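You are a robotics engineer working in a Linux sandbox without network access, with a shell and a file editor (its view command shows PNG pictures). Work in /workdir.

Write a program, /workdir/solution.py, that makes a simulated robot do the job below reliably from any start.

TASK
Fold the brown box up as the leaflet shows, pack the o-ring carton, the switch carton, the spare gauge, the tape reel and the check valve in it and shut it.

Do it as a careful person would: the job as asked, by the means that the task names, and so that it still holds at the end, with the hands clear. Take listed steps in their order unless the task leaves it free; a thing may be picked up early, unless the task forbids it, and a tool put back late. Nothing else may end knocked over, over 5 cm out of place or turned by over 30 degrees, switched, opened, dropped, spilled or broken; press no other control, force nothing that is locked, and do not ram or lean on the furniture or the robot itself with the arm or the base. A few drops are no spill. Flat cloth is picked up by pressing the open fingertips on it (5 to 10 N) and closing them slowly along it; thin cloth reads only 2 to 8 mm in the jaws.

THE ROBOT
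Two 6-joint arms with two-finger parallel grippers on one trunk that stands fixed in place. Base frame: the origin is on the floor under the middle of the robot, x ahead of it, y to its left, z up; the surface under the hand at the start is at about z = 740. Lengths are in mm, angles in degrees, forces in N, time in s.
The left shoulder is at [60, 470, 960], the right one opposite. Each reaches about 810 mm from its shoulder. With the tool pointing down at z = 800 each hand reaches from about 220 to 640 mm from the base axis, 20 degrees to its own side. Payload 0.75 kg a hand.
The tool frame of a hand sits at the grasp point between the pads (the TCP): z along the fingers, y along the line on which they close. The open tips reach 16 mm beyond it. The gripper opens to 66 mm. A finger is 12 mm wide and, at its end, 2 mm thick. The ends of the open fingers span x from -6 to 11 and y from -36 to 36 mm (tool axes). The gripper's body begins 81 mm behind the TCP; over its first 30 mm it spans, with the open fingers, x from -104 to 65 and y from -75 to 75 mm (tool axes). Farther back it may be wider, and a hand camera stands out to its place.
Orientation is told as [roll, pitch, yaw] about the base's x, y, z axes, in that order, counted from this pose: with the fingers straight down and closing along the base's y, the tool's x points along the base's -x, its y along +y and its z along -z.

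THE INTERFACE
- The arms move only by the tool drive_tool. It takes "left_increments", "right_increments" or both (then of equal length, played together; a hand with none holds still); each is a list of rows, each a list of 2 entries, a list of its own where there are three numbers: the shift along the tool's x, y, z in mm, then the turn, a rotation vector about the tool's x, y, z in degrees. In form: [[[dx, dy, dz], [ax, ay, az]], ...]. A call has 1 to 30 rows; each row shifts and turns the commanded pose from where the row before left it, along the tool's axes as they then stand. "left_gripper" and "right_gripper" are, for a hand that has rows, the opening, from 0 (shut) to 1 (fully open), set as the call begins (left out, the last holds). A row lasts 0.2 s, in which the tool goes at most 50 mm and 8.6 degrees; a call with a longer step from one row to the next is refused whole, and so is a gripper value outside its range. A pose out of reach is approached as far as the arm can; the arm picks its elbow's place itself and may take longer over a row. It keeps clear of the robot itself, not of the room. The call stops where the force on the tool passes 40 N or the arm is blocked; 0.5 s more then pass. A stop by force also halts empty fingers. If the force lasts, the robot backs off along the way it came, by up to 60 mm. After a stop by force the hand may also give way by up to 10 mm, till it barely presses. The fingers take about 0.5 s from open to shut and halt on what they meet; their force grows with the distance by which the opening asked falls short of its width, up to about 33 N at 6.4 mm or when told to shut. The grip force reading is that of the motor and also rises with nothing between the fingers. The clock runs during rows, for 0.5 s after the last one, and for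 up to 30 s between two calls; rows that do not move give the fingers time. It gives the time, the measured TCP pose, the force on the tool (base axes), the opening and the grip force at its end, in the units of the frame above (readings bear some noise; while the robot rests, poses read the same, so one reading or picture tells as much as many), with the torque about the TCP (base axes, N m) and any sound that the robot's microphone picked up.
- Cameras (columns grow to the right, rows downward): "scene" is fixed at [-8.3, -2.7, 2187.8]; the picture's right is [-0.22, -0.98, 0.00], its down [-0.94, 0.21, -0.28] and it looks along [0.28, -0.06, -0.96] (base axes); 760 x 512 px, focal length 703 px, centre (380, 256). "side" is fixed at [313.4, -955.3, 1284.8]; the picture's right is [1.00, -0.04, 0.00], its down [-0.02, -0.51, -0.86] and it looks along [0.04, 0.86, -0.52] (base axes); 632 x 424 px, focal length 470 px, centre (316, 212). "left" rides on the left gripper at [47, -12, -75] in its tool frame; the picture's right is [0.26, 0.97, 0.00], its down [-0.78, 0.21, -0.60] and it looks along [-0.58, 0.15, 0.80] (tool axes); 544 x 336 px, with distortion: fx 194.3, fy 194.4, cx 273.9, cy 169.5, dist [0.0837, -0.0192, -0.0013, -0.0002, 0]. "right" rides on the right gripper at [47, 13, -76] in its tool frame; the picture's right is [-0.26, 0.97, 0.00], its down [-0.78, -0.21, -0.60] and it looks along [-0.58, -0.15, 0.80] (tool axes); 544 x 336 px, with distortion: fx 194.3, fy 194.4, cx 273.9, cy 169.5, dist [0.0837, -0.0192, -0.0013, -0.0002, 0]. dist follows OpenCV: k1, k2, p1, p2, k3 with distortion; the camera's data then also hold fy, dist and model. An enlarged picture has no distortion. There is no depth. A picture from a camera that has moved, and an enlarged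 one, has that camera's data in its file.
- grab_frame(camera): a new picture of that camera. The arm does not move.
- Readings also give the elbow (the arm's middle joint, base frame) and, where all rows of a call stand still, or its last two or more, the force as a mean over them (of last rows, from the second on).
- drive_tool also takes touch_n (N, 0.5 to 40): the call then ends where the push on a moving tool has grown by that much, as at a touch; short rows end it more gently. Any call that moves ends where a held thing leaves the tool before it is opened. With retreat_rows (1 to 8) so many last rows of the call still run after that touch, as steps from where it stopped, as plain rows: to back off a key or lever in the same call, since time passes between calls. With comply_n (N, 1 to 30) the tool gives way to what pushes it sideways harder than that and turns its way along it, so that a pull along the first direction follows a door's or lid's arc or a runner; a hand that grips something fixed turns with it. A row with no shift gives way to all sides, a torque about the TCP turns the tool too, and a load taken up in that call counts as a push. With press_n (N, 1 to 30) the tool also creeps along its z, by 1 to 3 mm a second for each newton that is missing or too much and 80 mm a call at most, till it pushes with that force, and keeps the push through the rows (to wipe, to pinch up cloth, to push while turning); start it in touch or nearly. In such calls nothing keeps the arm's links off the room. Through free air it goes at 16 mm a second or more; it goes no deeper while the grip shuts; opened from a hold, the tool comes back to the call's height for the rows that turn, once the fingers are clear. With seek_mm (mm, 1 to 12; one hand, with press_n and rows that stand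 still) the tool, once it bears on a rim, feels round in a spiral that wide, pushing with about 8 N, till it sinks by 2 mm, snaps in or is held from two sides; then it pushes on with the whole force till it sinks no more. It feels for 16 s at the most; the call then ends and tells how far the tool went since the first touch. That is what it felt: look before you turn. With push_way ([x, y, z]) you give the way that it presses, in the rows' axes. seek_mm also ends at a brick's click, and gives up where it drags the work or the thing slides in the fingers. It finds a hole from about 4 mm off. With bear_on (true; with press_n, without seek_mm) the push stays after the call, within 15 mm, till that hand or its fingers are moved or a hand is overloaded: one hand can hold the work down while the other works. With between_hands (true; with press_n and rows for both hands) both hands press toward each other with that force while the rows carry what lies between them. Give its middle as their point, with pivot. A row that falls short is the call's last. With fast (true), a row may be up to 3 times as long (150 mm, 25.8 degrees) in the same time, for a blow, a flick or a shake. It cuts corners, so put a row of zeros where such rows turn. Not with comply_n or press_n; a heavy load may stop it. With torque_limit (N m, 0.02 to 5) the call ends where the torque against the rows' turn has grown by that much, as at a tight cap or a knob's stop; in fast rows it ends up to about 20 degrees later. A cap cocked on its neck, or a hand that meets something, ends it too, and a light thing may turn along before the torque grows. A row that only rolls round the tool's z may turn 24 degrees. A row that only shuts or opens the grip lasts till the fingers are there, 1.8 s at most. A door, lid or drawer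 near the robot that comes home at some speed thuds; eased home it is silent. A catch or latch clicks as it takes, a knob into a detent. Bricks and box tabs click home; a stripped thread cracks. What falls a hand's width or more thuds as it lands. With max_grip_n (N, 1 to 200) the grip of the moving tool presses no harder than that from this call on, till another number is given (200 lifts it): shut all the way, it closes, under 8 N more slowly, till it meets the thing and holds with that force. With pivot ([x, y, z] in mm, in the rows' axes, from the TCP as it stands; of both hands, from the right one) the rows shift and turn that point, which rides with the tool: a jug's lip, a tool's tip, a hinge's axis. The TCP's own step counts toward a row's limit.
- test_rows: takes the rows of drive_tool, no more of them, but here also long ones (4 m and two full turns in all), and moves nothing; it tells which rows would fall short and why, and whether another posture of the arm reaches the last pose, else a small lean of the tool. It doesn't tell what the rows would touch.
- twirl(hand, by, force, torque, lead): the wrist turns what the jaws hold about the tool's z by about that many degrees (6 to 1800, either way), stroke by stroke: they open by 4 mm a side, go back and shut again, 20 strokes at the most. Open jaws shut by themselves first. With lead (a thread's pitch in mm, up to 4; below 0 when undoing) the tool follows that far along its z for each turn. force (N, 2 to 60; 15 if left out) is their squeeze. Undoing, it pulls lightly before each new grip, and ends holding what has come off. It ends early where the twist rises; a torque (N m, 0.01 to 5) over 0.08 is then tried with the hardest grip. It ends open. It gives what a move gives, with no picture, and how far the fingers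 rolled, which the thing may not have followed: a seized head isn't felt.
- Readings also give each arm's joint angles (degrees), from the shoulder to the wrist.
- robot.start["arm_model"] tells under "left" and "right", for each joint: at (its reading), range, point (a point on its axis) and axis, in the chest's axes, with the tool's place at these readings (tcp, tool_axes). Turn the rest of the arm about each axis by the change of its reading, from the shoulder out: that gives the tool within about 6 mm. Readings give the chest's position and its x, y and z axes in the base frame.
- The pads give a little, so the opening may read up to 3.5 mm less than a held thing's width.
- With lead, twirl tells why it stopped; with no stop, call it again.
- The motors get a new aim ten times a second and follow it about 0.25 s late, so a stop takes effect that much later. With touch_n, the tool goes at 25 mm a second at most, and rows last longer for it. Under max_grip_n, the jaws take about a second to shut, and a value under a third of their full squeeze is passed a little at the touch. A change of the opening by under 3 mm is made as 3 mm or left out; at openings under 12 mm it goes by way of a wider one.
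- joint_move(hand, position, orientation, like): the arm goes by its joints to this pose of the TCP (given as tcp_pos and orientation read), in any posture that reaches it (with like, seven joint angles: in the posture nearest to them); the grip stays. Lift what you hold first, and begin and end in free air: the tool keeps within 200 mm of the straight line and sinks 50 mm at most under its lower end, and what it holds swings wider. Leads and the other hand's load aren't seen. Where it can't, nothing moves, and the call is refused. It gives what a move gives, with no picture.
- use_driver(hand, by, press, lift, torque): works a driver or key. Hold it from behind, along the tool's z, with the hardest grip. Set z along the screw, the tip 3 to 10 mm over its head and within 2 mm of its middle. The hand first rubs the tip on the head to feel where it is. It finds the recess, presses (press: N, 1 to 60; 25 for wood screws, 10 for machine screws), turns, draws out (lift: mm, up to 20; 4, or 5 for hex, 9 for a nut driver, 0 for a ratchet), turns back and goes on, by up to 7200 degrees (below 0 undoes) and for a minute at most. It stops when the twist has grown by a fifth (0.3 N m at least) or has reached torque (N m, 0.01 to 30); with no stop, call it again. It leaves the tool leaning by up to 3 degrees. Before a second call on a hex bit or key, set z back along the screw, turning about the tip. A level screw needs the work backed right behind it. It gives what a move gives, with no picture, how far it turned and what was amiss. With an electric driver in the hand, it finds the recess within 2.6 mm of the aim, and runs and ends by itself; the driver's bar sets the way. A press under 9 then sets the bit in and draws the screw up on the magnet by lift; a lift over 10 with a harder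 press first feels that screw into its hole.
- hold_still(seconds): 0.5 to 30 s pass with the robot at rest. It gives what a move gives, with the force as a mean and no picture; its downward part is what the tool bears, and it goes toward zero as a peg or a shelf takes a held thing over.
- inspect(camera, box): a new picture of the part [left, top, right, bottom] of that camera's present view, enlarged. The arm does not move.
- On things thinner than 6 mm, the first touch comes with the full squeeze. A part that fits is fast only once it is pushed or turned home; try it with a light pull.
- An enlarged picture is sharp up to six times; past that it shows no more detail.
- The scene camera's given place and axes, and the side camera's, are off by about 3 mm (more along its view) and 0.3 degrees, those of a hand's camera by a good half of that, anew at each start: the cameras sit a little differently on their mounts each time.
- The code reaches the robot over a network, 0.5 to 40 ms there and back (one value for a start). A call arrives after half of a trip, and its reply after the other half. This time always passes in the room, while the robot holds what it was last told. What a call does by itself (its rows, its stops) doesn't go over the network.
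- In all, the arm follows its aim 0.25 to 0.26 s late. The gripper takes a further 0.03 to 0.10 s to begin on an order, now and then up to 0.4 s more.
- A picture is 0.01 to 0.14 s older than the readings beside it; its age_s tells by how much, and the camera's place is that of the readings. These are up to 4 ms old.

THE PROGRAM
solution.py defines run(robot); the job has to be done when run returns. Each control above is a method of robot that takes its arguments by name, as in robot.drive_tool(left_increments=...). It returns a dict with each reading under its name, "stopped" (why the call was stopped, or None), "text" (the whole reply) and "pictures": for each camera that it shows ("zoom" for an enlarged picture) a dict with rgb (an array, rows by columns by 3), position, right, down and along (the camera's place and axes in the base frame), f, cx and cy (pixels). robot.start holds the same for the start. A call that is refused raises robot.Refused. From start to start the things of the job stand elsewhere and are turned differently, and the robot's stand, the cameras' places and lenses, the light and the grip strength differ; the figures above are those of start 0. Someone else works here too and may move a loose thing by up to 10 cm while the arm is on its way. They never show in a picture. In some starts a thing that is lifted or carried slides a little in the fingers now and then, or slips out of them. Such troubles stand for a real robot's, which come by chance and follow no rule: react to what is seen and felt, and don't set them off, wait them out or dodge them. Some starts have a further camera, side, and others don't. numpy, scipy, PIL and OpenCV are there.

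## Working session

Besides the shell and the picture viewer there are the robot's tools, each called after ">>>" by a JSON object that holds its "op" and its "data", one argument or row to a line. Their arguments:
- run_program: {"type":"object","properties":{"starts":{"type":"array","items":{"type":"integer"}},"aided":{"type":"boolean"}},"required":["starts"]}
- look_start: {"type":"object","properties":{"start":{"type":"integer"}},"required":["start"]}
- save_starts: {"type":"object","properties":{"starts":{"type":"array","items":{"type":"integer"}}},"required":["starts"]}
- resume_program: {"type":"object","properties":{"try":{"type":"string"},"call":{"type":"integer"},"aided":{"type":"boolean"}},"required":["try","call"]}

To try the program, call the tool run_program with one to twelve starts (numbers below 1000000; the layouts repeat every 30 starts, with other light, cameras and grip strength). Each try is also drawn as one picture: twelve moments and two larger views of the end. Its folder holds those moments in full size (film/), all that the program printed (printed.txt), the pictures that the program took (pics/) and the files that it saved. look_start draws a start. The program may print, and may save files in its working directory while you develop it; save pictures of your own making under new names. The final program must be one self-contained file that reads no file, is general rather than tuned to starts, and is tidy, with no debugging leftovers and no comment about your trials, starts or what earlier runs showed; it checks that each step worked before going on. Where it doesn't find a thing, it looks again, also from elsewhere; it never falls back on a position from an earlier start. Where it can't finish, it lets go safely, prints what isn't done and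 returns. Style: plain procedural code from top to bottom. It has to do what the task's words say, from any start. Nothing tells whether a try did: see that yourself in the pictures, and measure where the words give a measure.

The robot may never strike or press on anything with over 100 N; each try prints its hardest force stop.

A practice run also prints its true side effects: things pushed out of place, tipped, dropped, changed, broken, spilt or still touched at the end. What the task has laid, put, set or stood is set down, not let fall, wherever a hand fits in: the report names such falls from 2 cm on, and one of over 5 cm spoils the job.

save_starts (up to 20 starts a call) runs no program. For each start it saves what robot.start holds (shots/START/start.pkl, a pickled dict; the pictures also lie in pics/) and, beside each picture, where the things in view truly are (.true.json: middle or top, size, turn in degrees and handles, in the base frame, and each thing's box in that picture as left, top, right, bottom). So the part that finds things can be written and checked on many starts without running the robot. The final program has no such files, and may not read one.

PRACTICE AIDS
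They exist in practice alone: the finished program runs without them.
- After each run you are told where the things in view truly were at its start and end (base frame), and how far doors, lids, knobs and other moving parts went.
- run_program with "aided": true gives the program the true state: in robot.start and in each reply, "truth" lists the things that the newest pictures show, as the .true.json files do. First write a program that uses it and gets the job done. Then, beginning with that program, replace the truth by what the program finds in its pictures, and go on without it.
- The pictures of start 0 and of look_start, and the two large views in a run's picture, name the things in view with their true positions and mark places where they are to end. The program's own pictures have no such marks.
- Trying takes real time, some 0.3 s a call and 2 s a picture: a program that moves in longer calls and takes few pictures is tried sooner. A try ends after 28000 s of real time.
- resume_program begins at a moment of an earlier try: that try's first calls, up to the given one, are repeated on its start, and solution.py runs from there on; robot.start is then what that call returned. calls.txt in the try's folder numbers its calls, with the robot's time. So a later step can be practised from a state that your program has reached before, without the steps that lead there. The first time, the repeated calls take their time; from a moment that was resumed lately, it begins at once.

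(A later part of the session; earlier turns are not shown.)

```bash
cd /workdir; cat box.py; cat plan.py
```

```text
# The blank in its own axes (y toward the lid): parent, a point on the crease, way outward, outline.
def mirrored(outline):
    return [(-x, y) for x, y in outline][::-1]


SIDE = [(101.5, -83.2), (154.4, -83.2), (154.4, 83.2), (101.5, 83.2)]
EAR = [(104.8, 83.3), (152.6, 83.3), (152.6, 122.6), (142.6, 143.1), (104.8, 143.1)]
FRONT_EAR = [(x, -y) for x, y in EAR][::-1]
WING = [(97, 146), (105, 147.4), (114.9, 153.7), (124, 164), (133, 178), (141.7, 195.4), (141.3, 278.5), (97, 295.8)]
PANELS = {
    "base": (None, (0, 0), (0, 1), [(-101.5, -86.5), (101.5, -86.5), (101.5, 86.5), (-101.5, 86.5)]),
    "side+": ("base", (101.5, 0), (1, 0), SIDE),
    "side-": ("base", (-101.5, 0), (-1, 0), mirrored(SIDE)),
    "front ear+": ("side+", (0, -83.25), (0, -1), FRONT_EAR),
    "front ear-": ("side-", (0, -83.25), (0, -1), mirrored(FRONT_EAR)),
    "back ear+": ("side+", (0, 83.25), (0, 1), EAR),
    "back ear-": ("side-", (0, 83.25), (0, 1), mirrored(EAR)),
    "front": ("base", (0, -86.5), (0, -1), [(-103, -139.5), (103, -139.5), (103, -86.5), (-103, -86.5)]),
    "rim": ("front", (0, -139.5), (0, -1), [(-99, -146.3), (99, -146.3), (99, -139.5), (-99, -139.5)]),
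    "inner": ("rim", (0, -146.3), (0, -1), [(-96, -197.5), (96, -197.5), (99, -146.3), (-99, -146.3)]),
    "back": ("base", (0, 86.5), (0, 1), [(-101.2, 86.5), (101.2, 86.5), (101.2, 139.6), (-101.2, 139.6)]),
    "lid": ("back", (0, 139.6), (0, 1), [(-97.3, 139.6), (97.3, 139.6), (97.3, 302.5), (-97.3, 302.5)]),
    "wing+": ("lid", (97, 0), (1, 0), WING),
    "wing-": ("lid", (-97, 0), (-1, 0), mirrored(WING)),
    "flap": ("lid", (0, 302.5), (0, 1), [(-92, 302.5), (92, 302.5), (80, 347), (-80, 347)]),
}
POSE = ["x", "y", "yaw"]


def within(name, points, margin=0.0):
    """Which of these points, in the blank's axes, lie on a panel."""
    a = np.array(PANELS[name][3], float)
    along = np.roll(a, -1, 0) - a
    out = np.column_stack([along[:, 1], -along[:, 0]]) / np.linalg.norm(along, axis=1)[:, None]
    return (points[:, :2] @ out.T - (a * out).sum(1) <= margin).all(1)


def edges_of(name):
    """Points every few mm along a panel's cut edges, and along the creases of the tray's walls.

    Each row holds a point, the direction outward, and whether the edge is a cut one.
    """
    corners, rows = np.array(PANELS[name][3], float), []
    for a, b in zip(corners, np.roll(corners, -1, 0)):
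        n, along = max(1, int(np.linalg.norm(b - a) / 4)), unit(b - a)
        rows += [[*(a + (b - a) * (k + 0.5) / n), 0, along[1], -along[0], 0, 0] for k in range(n)]
    rows = np.array(rows)
    cut = rows[:, 6] = ~np.any([within(other, rows[:, :3] + rows[:, 3:6]) for other in PANELS], 0)
    rows[~cut, :3] += CREASE_OUT * rows[~cut, 3:6]
    if name == "inner":
        rows[(rows[:, 1] < -197) & (abs(abs(rows[:, 0]) - 55.5) < 16), 1] -= 3.0
    return rows[cut | (name in TRAY)]


CREASE_OUT = 1.0
TRAY = ("side+", "side-", "front", "rim")
EDGES = {name: edges_of(name) for name in PANELS}


def flat_box(x, y, yaw):
    return {**dict.fromkeys(list(PANELS)[1:], 0.0), "x": x, "y": y, "yaw": yaw}


def placed(box):
    """Rotation and shift that take each panel from the blank's axes to where it is."""
    poses = {"base": (rot_z(np.radians(box["yaw"])), np.array([box["x"], box["y"], TABLE + 1.5]))}
    for name, (parent, point, (dx, dy), _) in list(PANELS.items())[1:]:
        R, t = poses[parent]
        bent, point = R @ turn((dy, -dx, 0), box[name]), np.array([*point, 0.0])
        poses[name] = (bent, t + R @ point - bent @ point)
    return poses


def hand_hulls(p, R, opening):
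    """Corner points of the convex parts of a hand."""
    def block(*rings):
        return p + np.array([(x, y, z) for xs, ys, z in rings for x in xs for y in ys], float) @ R.T
    w = opening / 2
    fingers = [block(((-6, 6), (s * w, s * (w + 2)), 0), ((-21, 25), (s * (w + 3), s * (w + 24)), -55),
                     ((-25, 30), (s * (w + 4), s * (w + 24)), -88)) for s in (1, -1)]
    return fingers + [block(((-15, 35), (-75, 75), -88), ((-15, 35), (-75, 75), -117)),
                      block(((-104, 40), (-27, 27), -117), ((-104, 40), (-27, 27), -160)),
                      block(((45, 65), (-25, 25), -83), ((20, 65), (-25, 25), -117)),
                      block(((-35, 35), (-35, 35), -117), ((-35, 35), (-35, 35), -216))]


def other(hand):
    return HANDS[hand == "left"]


def arm_hulls(hand, pose=None, width=None):
    """Corner points of the convex parts of a hand and its arm, where they are or would be."""
    p, R = pose or where(hand)
    _, _, elbow, wrist = forward(hand, inverse(hand, p, R)[0])
    cube = 32 * np.array([(x, y, z) for x in (-1, 1) for y in (-1, 1) for z in (-1, 1)])
    links = [np.vstack([a + cube, b + cube]) for a, b in ((wrist, elbow), (elbow, SHOULDER[hand]))]
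    return hand_hulls(p, R, opening(hand) if width is None else width) + links


def box_point(x, y, z=0.0):
    """A place given in the box's axes, z from the table."""
    return rot_z(np.radians(S.box["yaw"])) @ [x, y, z] + [S.box["x"], S.box["y"], TABLE]


def camera_of(picture):
    return np.column_stack([picture[k] for k in ("right", "down", "along")]), np.array(picture["position"], float)


def project(picture, camera, points):
    """Pixel places of points."""
    local = (points - camera[1]) @ camera[0]
    x, y = local[:, :2].T / np.maximum(local[:, 2], 1.0)
    k1, k2, p1, p2 = picture.get("dist", np.zeros(5))[:4]
    r2 = np.minimum(x * x + y * y, 3.2)
    radial = 1 + k1 * r2 + k2 * r2 * r2
    x, y = x * radial + 2 * p1 * x * y + p2 * (r2 + 2 * x * x), y * radial + p1 * (r2 + 2 * y * y) + 2 * p2 * x * y
    return np.column_stack([picture["cx"] + picture["f"] * x, picture["cy"] + picture.get("fy", picture["f"]) * y])


def cardness(rgb):
    """High on the card's faces, near zero on the table and on cut edges."""
    red, green, blue = cv2.split(cv2.GaussianBlur(rgb.astype(np.float32), (0, 0), 0.6))
    table, card = (blue > 1.15 * red) & (blue > 40), (red > 1.35 * blue) & (red > 50) & (green > 0.65 * red)
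    level = red - (np.median(red[table] / blue[table]) if table.sum() > 200 else 0.6) * blue
    return level / (np.median(level[card]) if card.sum() > 200 else 100.0)


def first_hit(poses, eye, points, skip=None):
    """At what fraction of the way from the eye to each point a panel is met (inf for none)."""
    best = np.full(len(points), np.inf)
    for name, (R, t) in poses.items():
        if name != skip:
            origin, rays = (eye - t) @ R, (points - eye) @ R
            for face in (1.5, -1.5):
                k = (face - origin[2]) / np.where(abs(rays[:, 2]) < 1e-6, 1e-6, rays[:, 2])
                best = np.where((k > 0) & within(name, origin + k[:, None] * rays), np.minimum(best, k), best)
    return best


def edge_near(image, pixels, normal, reach):
    """Where the image falls most steeply along each normal, and whether that is a clear edge."""
    width = max(1.0, reach / 4)
    steps, n = np.arange(-reach - width, reach + width + 0.1, 0.5), int(2 * width)
    grid = (pixels[:, None] + steps[:, None] * normal[:, None]).astype(np.float32)
    total = cv2.remap(image, grid, None, cv2.INTER_LINEAR, borderValue=np.nan)
    blind = np.cumsum(np.isnan(total), 1)
    total = np.cumsum(np.clip(np.nan_to_num(total), -0.2, 1.3), 1)
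    step = (2 * total[:, n:-n] - total[:, :-2 * n] - total[:, 2 * n:]) / n
    step[blind[:, 2 * n:] > blind[:, :-2 * n]] = 0
    offsets = steps[n:-n] + 0.25
    k = np.clip(np.argmax(step * (1 - 0.3 * (offsets / reach) ** 2), 1), 1, len(offsets) - 2)
    before, peak, after = (step[np.arange(len(k)), k + d] for d in (-1, 0, 1))
    shift = offsets[k] + 0.25 * (before - after) / np.minimum(before - 2 * peak + after, -1e-6)
    good = (peak > 0.2) & (peak >= np.maximum(before, after)) & (np.minimum(before, after) > 0)
    return pixels + shift[:, None] * normal, good


def normals(picture, camera, points, along):
    """Pixel places of points on edges, and the unit normals of the edges there."""
    pixels = project(picture, camera, points)
    tangent = project(picture, camera, points + along) - pixels
    return pixels, tangent[:, ::-1] * [1, -1] / (np.linalg.norm(tangent, axis=1)[:, None] + 1e-9)


def find_edges(view, camera, poses, reach, names=tuple(PANELS)[1:]):
    """Look for the box's cut edges near where they should be: (panel, points, pixels, normals)."""
    found, eye, width = [], camera[1], max(1.0, reach / 4)
    for name in names:
        R, t = poses[name]
        facing = np.sign((eye - t) @ R[:, 2])
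        local = EDGES[name][:, :3] + 1.5 * facing * UP
        points, out = local @ R.T + t, EDGES[name][:, 3:6] @ R.T
        pixels, normal = normals(view.picture, camera, points, np.cross(R[:, 2], out))
        scale = ((project(view.picture, camera, points + out) - pixels) * normal).sum(1)
        normal, scale = normal * np.sign(scale)[:, None], abs(scale) + 1e-6
        cut = ((project(view.picture, camera, points - 3 * facing * R[:, 2]) - pixels) * normal).sum(1)
        clear = np.isinf(first_hit(poses, eye, points + out * (2 * width / scale)[:, None], name))
        good = (clear | (cut * EDGES[name][:, 6] > 1.5 * width)) & (first_hit(poses, eye, points, name) > 0.99)
        good &= (25 * scale > 2 * width) & ((points - eye) @ camera[0][:, 2] > 20)
        if good.any():
            pixels, seen = edge_near(view.card, pixels[good], normal[good], reach)
            found.append((name, local[good][seen], pixels[seen], normal[good][seen]))
    return found


def fit(views, model, spread, reaches):
    """Adjust numbers, each of a known spread about zero, till the box's edges lie on those in the views.

    The model gives, for these numbers, the box and each view's camera. Also returned: the numbers'
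    remaining spread, and for each panel how many edge points agree.
    """
    def misses(numbers, edges):
        box, cameras = model(numbers)
        poses = placed(box)
        return np.concatenate([np.zeros(0)] + [
            ((project(view.picture, camera, local @ poses[name][0].T + poses[name][1]) - pixels) * normal).sum(1)
            for view, camera, found in zip(views, cameras, edges) for name, local, pixels, normal in found])
    numbers, spread = np.zeros(len(spread)), np.array(spread, float)
    for reach in reaches:
        box, cameras = model(numbers)
        edges = [find_edges(view, camera, placed(box), reach) for view, camera in zip(views, cameras)]
        miss = misses(numbers, edges)
        slopes = np.array([misses(numbers + 0.01 * e * spread, edges) - miss for e in np.eye(len(spread))]).T / 0.01
        change, noise = np.zeros(len(spread)), max(0.6, reach / 6)
        for soft in (6, 4, 3, 2, 1.5, 1, 1):
            weight = 0.3 / noise**2 / (1 + ((miss + slopes @ change) / (soft * noise)) ** 2) ** 2
            normal = slopes.T @ (slopes * weight[:, None]) + np.eye(len(spread))
            change = np.linalg.solve(normal, -slopes.T @ (miss * weight) - numbers / spread)
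        numbers += change * spread
    names = np.array([name for found in edges for name, local, _, _ in found for _ in local])
    agree = abs(miss + slopes @ change) < 1.0
    return numbers, spread * np.sqrt(np.diag(np.linalg.inv(normal))), {n: int(agree[names == n].sum()) for n in PANELS}


def view_of(picture, camera, hulls):
    """A picture made ready for fitting, blind where the robot's parts stand before the lens."""
    card = cardness(picture["rgb"])
    blind = np.zeros(card.shape, np.uint8)
    for corners in hulls:
        k = np.linspace(0, 1, 6)[:, None, None, None]
        points = (k * corners[:, None] + (1 - k) * corners[None]).reshape(-1, 3)
        points = points[(points - camera[1]) @ camera[0][:, 2] > 15]
        if len(points) > 2:
            pixels = np.clip(project(picture, camera, points), -3000, 4000)
            cv2.fillConvexPoly(blind, cv2.convexHull(pixels.astype(np.int32)), 1)
    dark = picture["rgb"].max(2) < 0.55 * np.percentile(picture["rgb"].max(2), 75)
    card[cv2.dilate(cv2.dilate(blind, np.ones((11, 11))) & dark, np.ones((5, 5))) > 0] = np.nan
    red, green, blue = cv2.split(cv2.GaussianBlur(picture["rgb"].astype(np.float32), (0, 0), 1.0))
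    brown = ((red > 1.4 * blue) & (green > 0.65 * red) & (red > 0.95 * green)).astype(np.float32) - (blue > 1.05 * red)
    return SimpleNamespace(picture=picture, camera=camera, card=card, brown=brown * ~np.isnan(card))


def shifted(camera, numbers):
    """A camera turned about its own place (degrees, base axes) and shifted."""
    return turn(numbers[:3], 1) @ camera[0], camera[1] + numbers[3:6]


def hand_solid(width):
    """The faces of a hand's convex parts, their corners, and points all over them, in tool axes."""
    width = round(width / 11) * 11
    if width not in SOLIDS:
        parts = hand_hulls(np.zeros(3), np.eye(3), width)
        faces = [np.unique(ConvexHull(part).equations.round(3), axis=0) for part in parts]
        grid = np.mgrid[-104:66:14, -75:76:15, -216:1:12].reshape(3, -1).T.astype(float)
        depth = np.min([(grid @ f[:, :3].T + f[:, 3]).max(1) for f in faces], 0)
        SOLIDS[width] = faces, np.vstack(parts), np.vstack(parts + [grid[(depth <= 1) & (depth > -11)]])
    return SOLIDS[width]


SOLIDS = {}


def room(pose, points):
    """How far a hand (place, axes, opening) is from the nearest of some points."""
    local = (points - pose[0]) @ pose[1]
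    local = local[(abs(local - [-20, 0, -108]) < [145, 135, 168]).all(1)]
    if not len(local):
        return 60.0
    return min((local @ f[:, :3].T + f[:, 3]).max(1).min() for f in hand_solid(pose[2])[0])


def hand_points(poses):
    """Points all over a hand as it takes these poses."""
    points = np.vstack([p + hand_solid(width)[2] @ R.T for p, R, width in poses])
    return points[np.unique(np.round(points / 12) @ [1e6, 1e3, 1], return_index=True)[1]]


def panel_grid(name):
    corners = np.array(PANELS[name][3], float)
    grid = np.mgrid[-160:160:12, -200:350:12].reshape(2, -1).T
    rim = [np.linspace(a, b, int(np.linalg.norm(b - a) / 7) + 2) for a, b in zip(corners, np.roll(corners, -1, 0))]
    points = np.vstack(rim + [grid[within(name, grid, -4)]])
    return np.column_stack([points, np.zeros(len(points))])


GRIDS = {name: panel_grid(name) for name in PANELS}


def card_points(box, names=PANELS):
    """Points on those parts of the named panels that stand off the table."""
    poses = placed(box)
    points = np.vstack([GRIDS[name] @ poses[name][0].T + poses[name][1] for name in names])
    return points[points[:, 2] > TABLE + 10]


def family(name):
    """A panel and all that hang on it."""
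    return [name] + [n for child in PANELS if PANELS[child][0] == name for n in family(child)]


def shortfall(value, least, wanted):
    """0 for a margin as wide as wanted, 1 for the least that will do, and steeply more below that."""
    k = max(0.0, (wanted - value) / (wanted - least))
    return k * k if k <= 1 else 10 * k


def strain(hand, poses):
    """How near an arm comes to its limits, to its stand or to the table in a series of poses."""
    solved = [inverse(hand, p, R) for p, R, _ in poses]
    q, span = np.array([s[0] for s in solved]), max(s[1] for s in solved)
    corners = np.vstack([p + (lambda c: c[c[:, 2] < -1])(hand_solid(width)[1]) @ R.T for p, R, width in poses])
    return (shortfall(-span, -594, -555) + shortfall(-q[:, 1].max(), -68, -60)
            + shortfall(q[:, 4].min(), 12, 25) + shortfall(-q[:, 4].max(), -121, -108)
            + shortfall(-abs(q[:, [3, 5]]).max(), -168, -150) + shortfall(-abs(np.diff(q, axis=0)).max(), -70, -25)
            + shortfall(np.maximum(corners[:, 0] - 175, corners[:, 2] - 855).min(), 0, 15)
            + shortfall(corners[:, 2].min() - TABLE, 5, 15))


def ranked(options, poses_of, obstacles, within=1):
    """Options (dislike, hand, ...) with their costs, best first; obstacles are (points, least, wanted)."""
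    trials = [(option, poses_of(*option[1:])) for option in options]
    trials = sorted([(option[0] + strain(option[1], poses) + 0.5 * S.setbacks * S.chance.random(), option, poses)
                     for option, poses in trials], key=lambda trial: trial[0])
    results, best = [], np.inf
    for cost, option, poses in trials:
        if cost > best + within:
            break
        cost += sum(shortfall(min(room(pose, points) for pose in poses), least, wanted) for points, least, wanted in obstacles)
        results.append((cost, option[1:]))
        best = min(best, cost)
    return sorted(results, key=lambda r: r[0])


def afford(cost):
    """Refuse a plan that would take an arm past its limits or into something."""
    if cost > 30:
        raise Trouble("there is no safe way to reach it")


def around(skip=None):
    """The leaflet and the loose things, as an obstacle."""
    return np.vstack([S.leaflet] + [body(name, *place) for name, place in S.things.items() if name != skip]), 2, 15
```

```bash
cd /workdir; cat see.py; cat pack.py
```

```text
def opening(hand):
    return S.reply[hand + "_gripper_width"]


def note_mounts(start):
    """Each hand camera's pose in its tool's axes."""
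    S.mount, S.slip = {}, {hand: np.zeros(3) for hand in HANDS}
    for hand in HANDS:
        (p, R), (axes, eye) = forward(hand, read_joints(hand))[:2], camera_of(start["pictures"][hand])
        S.mount[hand] = (R.T @ axes, R.T @ (eye - p))


def hand_view(hand):
    """A view from a hand's camera, with the joint angles at which it was taken."""
    reply = S.robot.grab_frame(camera=hand)
    heard(reply)
    picture = reply["pictures"][hand]
    axes, eye = camera_of(picture)
    R = Rotation.from_matrix(axes @ S.mount[hand][0].T).as_matrix()
    p = eye - R @ S.mount[hand][1]
    q = inverse(hand, p, R)[0]
    hulls = hand_hulls(*true_pose(hand, q), opening(hand))[:2] + arm_hulls(other(hand))
    view = view_of(picture, hand_camera(hand, q + S.offset[hand]), hulls)
    view.hand, view.q = hand, q
    return view


def hand_camera(hand, q):
    p, R = forward(hand, q)[:2]
    return R @ S.mount[hand][0], p + R @ (S.mount[hand][1] + S.slip[hand])


def scene_view(centre=None, half=0.0):
    """A view from the overhead camera: all of it, or enlarged about a place."""
    if centre is None:
        reply = S.robot.grab_frame(camera="scene")
        S.scene = picture = reply["pictures"]["scene"]
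    else:
        corners = project(S.scene, shifted(camera_of(S.scene), S.scene_error),
                          centre + half * np.array([[1, 0, 0], [0, 1, 0], [-1, 0, 0], [0, -1, 0]]))
        middle, radius = corners.mean(0), np.linalg.norm(corners - corners.mean(0), axis=1).max()
        limit = np.array(S.scene["rgb"].shape[1::-1])
        box = np.concatenate([np.clip(middle - radius, 0, limit - 20), np.clip(middle + radius, 20, limit)])
        reply = S.robot.inspect(camera="scene", box=box.astype(int).tolist())
        picture = reply["pictures"]["zoom"]
    heard(reply)
    view = view_of(picture, shifted(camera_of(picture), S.scene_error), arm_hulls("left") + arm_hulls("right"))
    view.hand = None
    return view


def search_box(view):
    """Find the box, folded as it is known to be, anywhere on the table."""
    score, xs, ys = from_above(view, view.brown, TABLE, 4.0)
    score, best = np.pad(score, 100), (-np.inf,)
    for yaw in range(0, 360, 3):
        shape = np.zeros((201, 201), np.uint8)
        for name, (R, t) in placed({**S.box, "x": 0, "y": 0, "yaw": yaw}).items():
            corners = np.array(PANELS[name][3]) @ R[:2, :2].T + t[:2]
            cv2.fillConvexPoly(shape, np.round(corners[:, ::-1] / 4 + 100).astype(np.int32), 1)
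        pattern = 2.0 * shape - cv2.dilate(shape, np.ones((9, 9)))
        _, value, _, (column, row) = cv2.minMaxLoc(cv2.matchTemplate(score, pattern.astype(np.float32), cv2.TM_CCORR))
        best = max(best, (value / abs(pattern).sum(), xs[row], ys[column], yaw))
    S.box.update(x=best[1], y=best[2], yaw=best[3])
    return best[0] > 0.5


def correct(hand, change):
    """Take a hand's joints to be off by so much more."""
    arm = S.arm[hand]
    loaded = inverse(hand, *arm.goal[:2])[0] + change
    S.offset[hand] = S.offset[hand] + change
    arm.goal = (*forward(hand, loaded)[:2], arm.goal[2])


def fit_box(views, spreads, reaches):
    """Fit the named measures of the box to views, and with them the joints of the hands that took them."""
    names, before = list(spreads), dict(S.box)

    def model(numbers):
        box = {**before, **{name: before[name] + change for name, change in zip(names, numbers)}}
        return box, [hand_camera(view.hand, view.q + S.offset[view.hand] + slack) if view.hand else shifted(view.camera, slack)
                     for view, slack in zip(views, numbers[len(names):].reshape(-1, 6))]
    slack = [[0.15, 0.3, 0.3, 0.6, 0.6, 0.6] if view.hand else [0.01, 0.01, 0.01, 0.2, 0.2, 0.2] for view in views]
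    numbers, doubt, agree = fit(views, model, [*spreads.values(), *np.ravel(slack)], reaches)
    S.box, cameras = model(numbers)
    seen(views, cameras, numbers[len(names):], agree)
    for view, slack in zip(views, numbers[len(names):].reshape(-1, 6)):
        if view.hand:
            correct(view.hand, slack)
    return agree


def covered(view, poses):
    """The pixels of a view that the box's outline covers: 1 for each that is brown, -1 for bare table."""
    shape = np.zeros(view.brown.shape, np.uint8)
    for name, (R, t) in poses.items():
        corners = np.array(PANELS[name][3], float) @ R[:, :2].T + t
        if ((corners - view.camera[1]) @ view.camera[0][:, 2]).min() > 15:
            cv2.fillConvexPoly(shape, np.round(project(view.picture, view.camera, corners) * 8).astype(np.int32), 1, shift=3)
    return view.brown[shape > 0]


def outlined(view, poses):
    """How much more card than table the box's outline covers, in squares of 4 mm."""
    pixel = np.linalg.norm(view.camera[1] - box_point(0, 0)) / view.picture["f"]
    return covered(view, poses).sum() * pixel**2 / 16


def in_place(view):
    """Whether a view shows card, not bare table, where the box should be."""
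    inside = covered(view, placed(S.box))
    note("   close %.2f %.2f" % ((inside < 0).sum() / max(1, len(inside)), 1 - (inside > 0).sum() / max(1, (view.brown > 0).sum())))
    return (inside < 0).sum() < 0.12 * len(inside)


def flutes(view, poses, name):
    """How many mm of a panel's outer edge show the corrugation's light and dark pattern where they should."""
    if name[:-1] not in FLUTED:
        return 0.0
    (x, y0, y1), (R, t) = FLUTED[name[:-1]], poses[name]
    grid = np.stack(np.meshgrid(x if name[-1] == "+" else -x, np.arange(y0, y1, 0.5), (-0.8, 0, 0.8)), -1)[:, 0]
    pixels = project(view.picture, view.camera, grid.reshape(-1, 3) @ R.T + t).reshape(-1, 3, 2).astype(np.float32)
    shade = np.log(cv2.remap(view.picture["rgb"][..., 0], pixels, None, cv2.INTER_LINEAR, borderMode=cv2.BORDER_REPLICATE) + 10.0)
    ripple = np.median(abs(shade - cv2.blur(shade, (1, 15))), 0).mean()
    return (y1 - y0) * max(0.0, ripple - 0.03) / 0.1


FLUTED = {"side": (154.4, -80, 80), "front ear": (152.6, -122, -88), "back ear": (152.6, 88, 122), "wing": (141.5, 198, 276)}


def scan(views, name, low, high):
    """Set a fold to the angle at which its outline, edges and corrugation fit best."""
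    def score(view, poses):
        edges = sum(len(found[1]) for found in find_edges(view, view.camera, poses, 2, family(name)))
        return edges + outlined(view, poses) + 3 * flutes(view, poses, name)
    angles = np.arange(low, high + 1, 2.0)
    scores = [sum(score(view, placed({**S.box, name: angle})) for view in views) - 0.1 * abs(angle - S.box[name]) for angle in angles]
    S.box[name] = angles[np.argmax(np.convolve(np.pad(scores, 1, "edge"), [1, 2, 1], "valid"))]


def overhead(names, least):
    """An enlarged view from above of these panels."""
    poses = placed(S.box)
    points = np.vstack([GRIDS[name] @ poses[name][0].T + poses[name][1] for name in names])
    middle = (points.min(0) + points.max(0)) / 2
    return scene_view(middle, max(least, np.linalg.norm(points - middle, axis=1).max() + 10))


def locate():
    """Fit the box's place to a view from above: how well it fits, the box and the view."""
    view = overhead(PANELS, 200)
    agree = fit_box([view], {"x": 10, "y": 10, "yaw": 4}, (24, 16, 10, 6, 3))
    cover = covered(view, placed(S.box)).mean()
    note("   cover %.2f" % cover)
    return cover + min(sum(agree.values()), 150) / 500, dict(S.box), view


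def look_over(*changed):
    """With the hands out of the way, see from above where the box lies and how these folds stand."""
    park()
    best = locate()
    if best[0] < 1.1:
        search_box(scene_view())
        best = max(best, locate(), key=lambda found: found[0])
    quality, S.box, view = best
    if quality < 0.6:
        raise Trouble("the box is not to be seen")
    if changed:
        views = [view, overhead(changed, 150)]
        for name in changed:
            scan(views, name, -70 if "ear" in name else 0.01, 126 if "ear" in name else 100)
        fit_box(views, {"x": 2, "y": 2, "yaw": 1, **dict.fromkeys(changed, 0.5)}, (4, 3, 2))


def look_close(hand, low=None):
    """Bring a hand and the box to agree, by the hand's own camera; a panel that lies low may be off."""
    view, folds = hand_view(hand), {name: S.box[name] for name in list(PANELS)[1:]}
    if not in_place(view):
        raise Trouble("the box is not where it was seen")
    spreads = {name: 8 if name == low else 1 for name, angle in folds.items() if angle or name == low}
    fit_box([view], {"x": 1.5, "y": 1.5, "yaw": 0.4, **spreads}, (10, 6, 4, 3))
    S.box.update(folds)


def seen(views, cameras, slack=None, agree=None):
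    pass


def finger_slip(hand, views):
    """How far a hand's camera sits off its stated place, from the outline of the open fingertips."""
    points, along = [], []
    for s in (1, -1):
        corners = np.array([(10.1, s * 45.2, -22), (6.5, s * 33, 0), (-4, s * 33, 0), (-11.8, s * 35.1, -22)])
        for a, b in zip(corners, corners[1:]):
            points += list(np.linspace(a, b, 12)[2:-2])
            along += [s * unit(a - b)] * 8
    points, picture, (axes, eye) = np.array(points), views[0].picture, S.mount[hand]
    bright = np.max([view.picture["rgb"].max(2) for view in views], 0).astype(np.float32)
    dark = np.clip(1.25 - 1.5 * bright / np.median(bright[:100]), 0, 1)
    slip = np.zeros(3)
    for reach in (14, 8, 4, 3):
        pixels, normal = normals(picture, (axes, eye + slip), points, np.array(along))
        pixels, good = edge_near(dark, pixels, normal, reach)
        slip = least_squares(lambda d: np.r_[((project(picture, (axes, eye + d), points) - pixels) * normal).sum(1)[good], d / 8],
                             slip, loss="soft_l1", f_scale=0.5).x
    return slip


def park(hands=HANDS):
    """Take hands up and out to their own sides."""
    poses = {hand: (np.array([330.0, -SENSE[hand] * 560, 1020.0]), lean(SENSE[hand] * 10, 5)) for hand in hands}
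    away = [hand for hand in hands if np.linalg.norm(S.arm[hand].goal[0] - poses[hand][0]) > 40]
    for hand in away:
        rise(hand)
    if away:
        drive({hand: swing(hand, poses[hand]) for hand in away})
    for hand in away:
        take_over(hand)


def rise(hand, height=830.0):
    p = S.arm[hand].goal[0]
    if p[2] < height - 1:
        move(hand, (p, None, np.zeros(3)), p + (height - p[2]) * UP, wait=0)


def calibrate():
    """Find the blank, and learn from it how far the joints and cameras are off."""
    S.scene_error, S.box = np.zeros(6), flat_box(0, 0, 0)
    park()
    if not any(search_box(scene_view()) for _ in range(3)):
        raise Trouble("the blank is not to be seen")
    fit_box([scene_view()], {"x": 10, "y": 10, "yaw": 4}, (10, 6, 3, 2))
    overhead, views = scene_view(box_point(0, 70), 330), []
    for hand in HANDS:
        s = -SENSE[hand]
        for x, y, z, facing, azimuth, tilt in ((330, 280, 880, -50, 0, 0), (480, 210, 850, -115, -45, 15), (440, 60, 860, -90, -10, 25),
                                               (310, 70, 850, -15, -90, 20), (330, 150, 890, -45, 135, 15), (380, 200, 830, -75, -100, 25)):
            R = lean(s * azimuth, tilt, s * (azimuth - facing))
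            drive({hand: swing(hand, (np.array([x, s * y + 0.5 * S.box["y"], z]), R))}, {hand: 66}, wait=4)
            views.append(hand_view(hand))
        S.slip[hand] = finger_slip(hand, views[-6:])
        park([hand])

    def model(numbers):
        offset = dict(zip(HANDS, (numbers[3:9], numbers[9:15])))
        box = flat_box(*(numbers[:3] + [S.box[name] for name in POSE]))
        return box, [hand_camera(view.hand, view.q + offset[view.hand]) for view in views]
    numbers, _, agree = fit(views, model, [8, 8, 0.6] + [1, 1.5, 1.5, 3, 3, 3] * 2, (36, 30, 22, 14, 8, 5, 3, 3))
    S.box, cameras = model(numbers)
    seen(views, cameras)
    if sum(agree.values()) < 600:
        raise Trouble("the hand cameras do not show the blank")
    correct("left", numbers[3:9])
    correct("right", numbers[9:15])
    S.scene_error = fit([overhead], lambda numbers: (S.box, [shifted(overhead.camera, numbers)]),
                        [0.3, 0.3, 0.3, 3, 3, 6], (30, 20, 10, 5, 3))[0]
    survey(scene_view())
    S.things = {}


def grip_pose(name, place, floor, flip, tilt, side, twist, gap):
    """Fingers astride a thing, so far apart from it; leaning along it by tilt and across it by side."""
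    _, width, height = THINGS[name][0]
    across = rot_z(np.radians(place[2] + twist + flip))[:, 1]
    R = turn(np.cross(across, UP), side) @ turn(across, tilt) @ frame(-UP, across)
    width = min(66, width + gap + (0 if name in ("tape reel", "spare gauge") else 0.4 * abs(twist)))
    low = 4 + abs(R[2]) @ [5.5, width / 2, 0]
    return np.array([*place[:2], TABLE + floor + height / 2]) + R[:, 2] * (height / 2 - low) / -R[2, 2], R, width


def grips(name, exact):
    """Ways to grip a thing, each with how much it is disliked; exact ones tell how it lies in the fingers."""
    x, y, yaw = S.things[name]
    twists = {"tape reel": range(0, 180, 15), "spare gauge": (-30, -15, 0, 15, 30)}.get(name, (0,) if exact else (-25, 0, 25))
    price = {"tape reel": 0, "spare gauge": 1 / 60}.get(name, 1 / 18)
    return [((tilt / 35) ** 2 + (side / 9) ** 2 + (price * twist) ** 2, hand, flip, tilt, side, twist)
            for hand in HANDS if np.linalg.norm(SHOULDER[hand][:2] - (x, y)) < 760
            for flip in (0, 180) for tilt in (-40, -30, -20, -10, 0, 10, 20, 30, 40) for side in (-8, 0, 8) for twist in twists]


def plan_carry(name, targets, exact):
    """The best way to take a thing to one of some places (dislike, x, y, yaw): cost, hand, grip, place."""
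    obstacles, start = [around(name), (card_points(S.box), 1, 8)], S.things[name]

    def taking(hand, *way):
        pose = grip_pose(name, start, floor, *way, 26)
        return [raised(pose, 70), raised(pose, 35), pose]
    floor, best = floor_at(start), (np.inf, None, None, None)
    for cost, (hand, flip, tilt, side, twist) in ranked(grips(name, exact), taking, obstacles, 4)[:12]:
        def putting(hand, x, y, yaw):
            pose = grip_pose(name, (x, y, yaw - twist), 3, flip, tilt, 0, twist, 8)
            return [raised(pose, 70), raised(pose, 35), pose]
        more, (_, x, y, yaw) = ranked([(dislike, hand, *place) for dislike, *place in targets], putting, obstacles)[0]
        best = min(best, (cost + more, hand, (flip, tilt, side, twist), (x, y, yaw - twist)), key=lambda b: b[0])
    return best


def carry(name, plan, height):
    """Take a thing up and set it down elsewhere; False if it was not where it had been seen, or got away."""
    cost, hand, (flip, tilt, side, twist), target = plan
    width, floor = THINGS[name][0][1], floor_at(S.things[name])
    note("carry", name, round(plan[0], 2), hand, plan[2], np.array(target))
    afford(cost)
    p, R, gap = grip_pose(name, S.things[name], floor, flip, tilt, side, twist, 26)
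    park([other(hand)])
    go({hand: (p - 30 * R[:, 2] + 40 * UP, R, 66)})
    found = refine(hand_view(hand), name, (0, *S.things[name]), 25)
    shift, spin = np.subtract(found[1:3], S.things[name][:2]), (found[3] - S.things[name][2] + 90) % 180 - 90
    note("  seen", round(found[0], 2), shift, spin)
    if found[0] < 0.6 or np.linalg.norm(shift) > 15 or abs(spin) > 20:
        del S.things[name]
        return False
    place = (*found[1:3], S.things.pop(name)[2] + spin)
    p, R, gap = grip_pose(name, place, floor, flip, tilt, side, twist, 26)
    move(hand, (p + 30 * UP, R), pace=12, grip=gap)
    settle(hand)
    move(hand, p, pace=6)
    settle(hand, 1.5, 1)
    move(hand, grip=0, wait=7, max_grip_n=16)
    show(hand, "gripped")

    def holding():
        return width - 6 < opening(hand) < gap - 3
    if holding():
        q, Q, _ = grip_pose(name, target, floor_at(target), flip, tilt, 0, twist, 0)
        move(hand, p + 10 * UP, p + height * UP, pace=10, wait=0)
        way = swing(hand, (q + height * UP, Q), 3)
        drive({hand: [(np.array([*point[:2], p[2] + height]), axes, push) for point, axes, push in way]}, wait=3)
        show(hand, "over")
    if not holding():
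        move(hand, grip=gap, wait=3, max_grip_n=200)
        rise(hand)
        return False
    settle(hand)
    move(hand, q + 15 * UP, pace=10, wait=0)
    move(hand, q, (q, None, -2 * UP), pace=4)
    show(hand, "down")
    move(hand, (q, None, REST), grip=min(66, width + 8), wait=4)
    move(hand, q + 25 * UP, pace=8, wait=0)
    rise(hand)
    S.things[name] = target
    return True


def footprint(boxes):
    """The faces of the hull round the blank as it lies in these ways."""
    corners = [np.array(PANELS[name][3]) @ R[:2, :2].T + t[:2] for box in boxes for name, (R, t) in placed(box).items()]
    return ConvexHull(np.vstack(corners)).equations


def free_places(name, zone):
    """Places where a thing can wait outside a zone, lying along the line to the nearer shoulder."""
    grid = np.mgrid[280:641:30, -580:581:20].reshape(2, -1).T.astype(float)
    apart = np.min([np.linalg.norm(grid - place[:2], axis=1) for n, place in S.things.items() if n != name] + [np.full(len(grid), 200.0)], 0)
    margins, places = np.column_stack([(grid @ zone[:, :2].T + zone[:, 2]).max(1), apart, inland(*grid.T)]), []
    for (x, y), (clear, apart, edge) in zip(grid, margins):
        away = [x, y] - SHOULDER[HANDS[int(y < 0)]][:2]
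        dislike = (shortfall(clear, 70, 110) + shortfall(apart, 75, 110) + shortfall(edge, 35, 70)
                   + ((np.linalg.norm(away) - 400) / 200) ** 2 + np.hypot(*np.subtract((x, y), S.things[name][:2])) / 500)
        places += [(dislike, x, y, np.degrees(np.arctan2(away[1], away[0])) + flip) for flip in (0, 180)]
    return sorted(places)[:12]


def box_places(name):
    """Places in the box for a thing, in the row that is nearer to the hand on its side."""
    group, across = ROWS[name]
    length = 56 if name == "spare gauge" else THINGS[name][0][0]
    rows = (73 - length / 2, length / 2 - 62)
    row = rows[int((group == "left") != (np.cos(np.radians(S.box["yaw"])) > 0))]
    others, places = around(name)[0], []
    for x, y, flip in [(x, y, flip) for y in rows for x in across + np.arange(-96, 97, 6) for flip in (1, -1)]:
        place = (*box_point(x, y - 7 * flip * (name == "spare gauge"))[:2], S.box["yaw"] + 90 * flip)
        if abs(x) + THINGS[name][0][1] / 2 < 76:
            gap = cKDTree(others).query(body(name, *place))[0].min()
            places.append((abs(x - across) / 12 + 3 * (y != row) + shortfall(gap, 4, 9), *place))
    return sorted(places)[:8]


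ROWS = {"tape reel": ("left", -36), "o-ring carton": ("left", 38), "spare gauge": ("right", -46),
        "switch carton": ("right", 6), "check valve": ("right", 52)}
```

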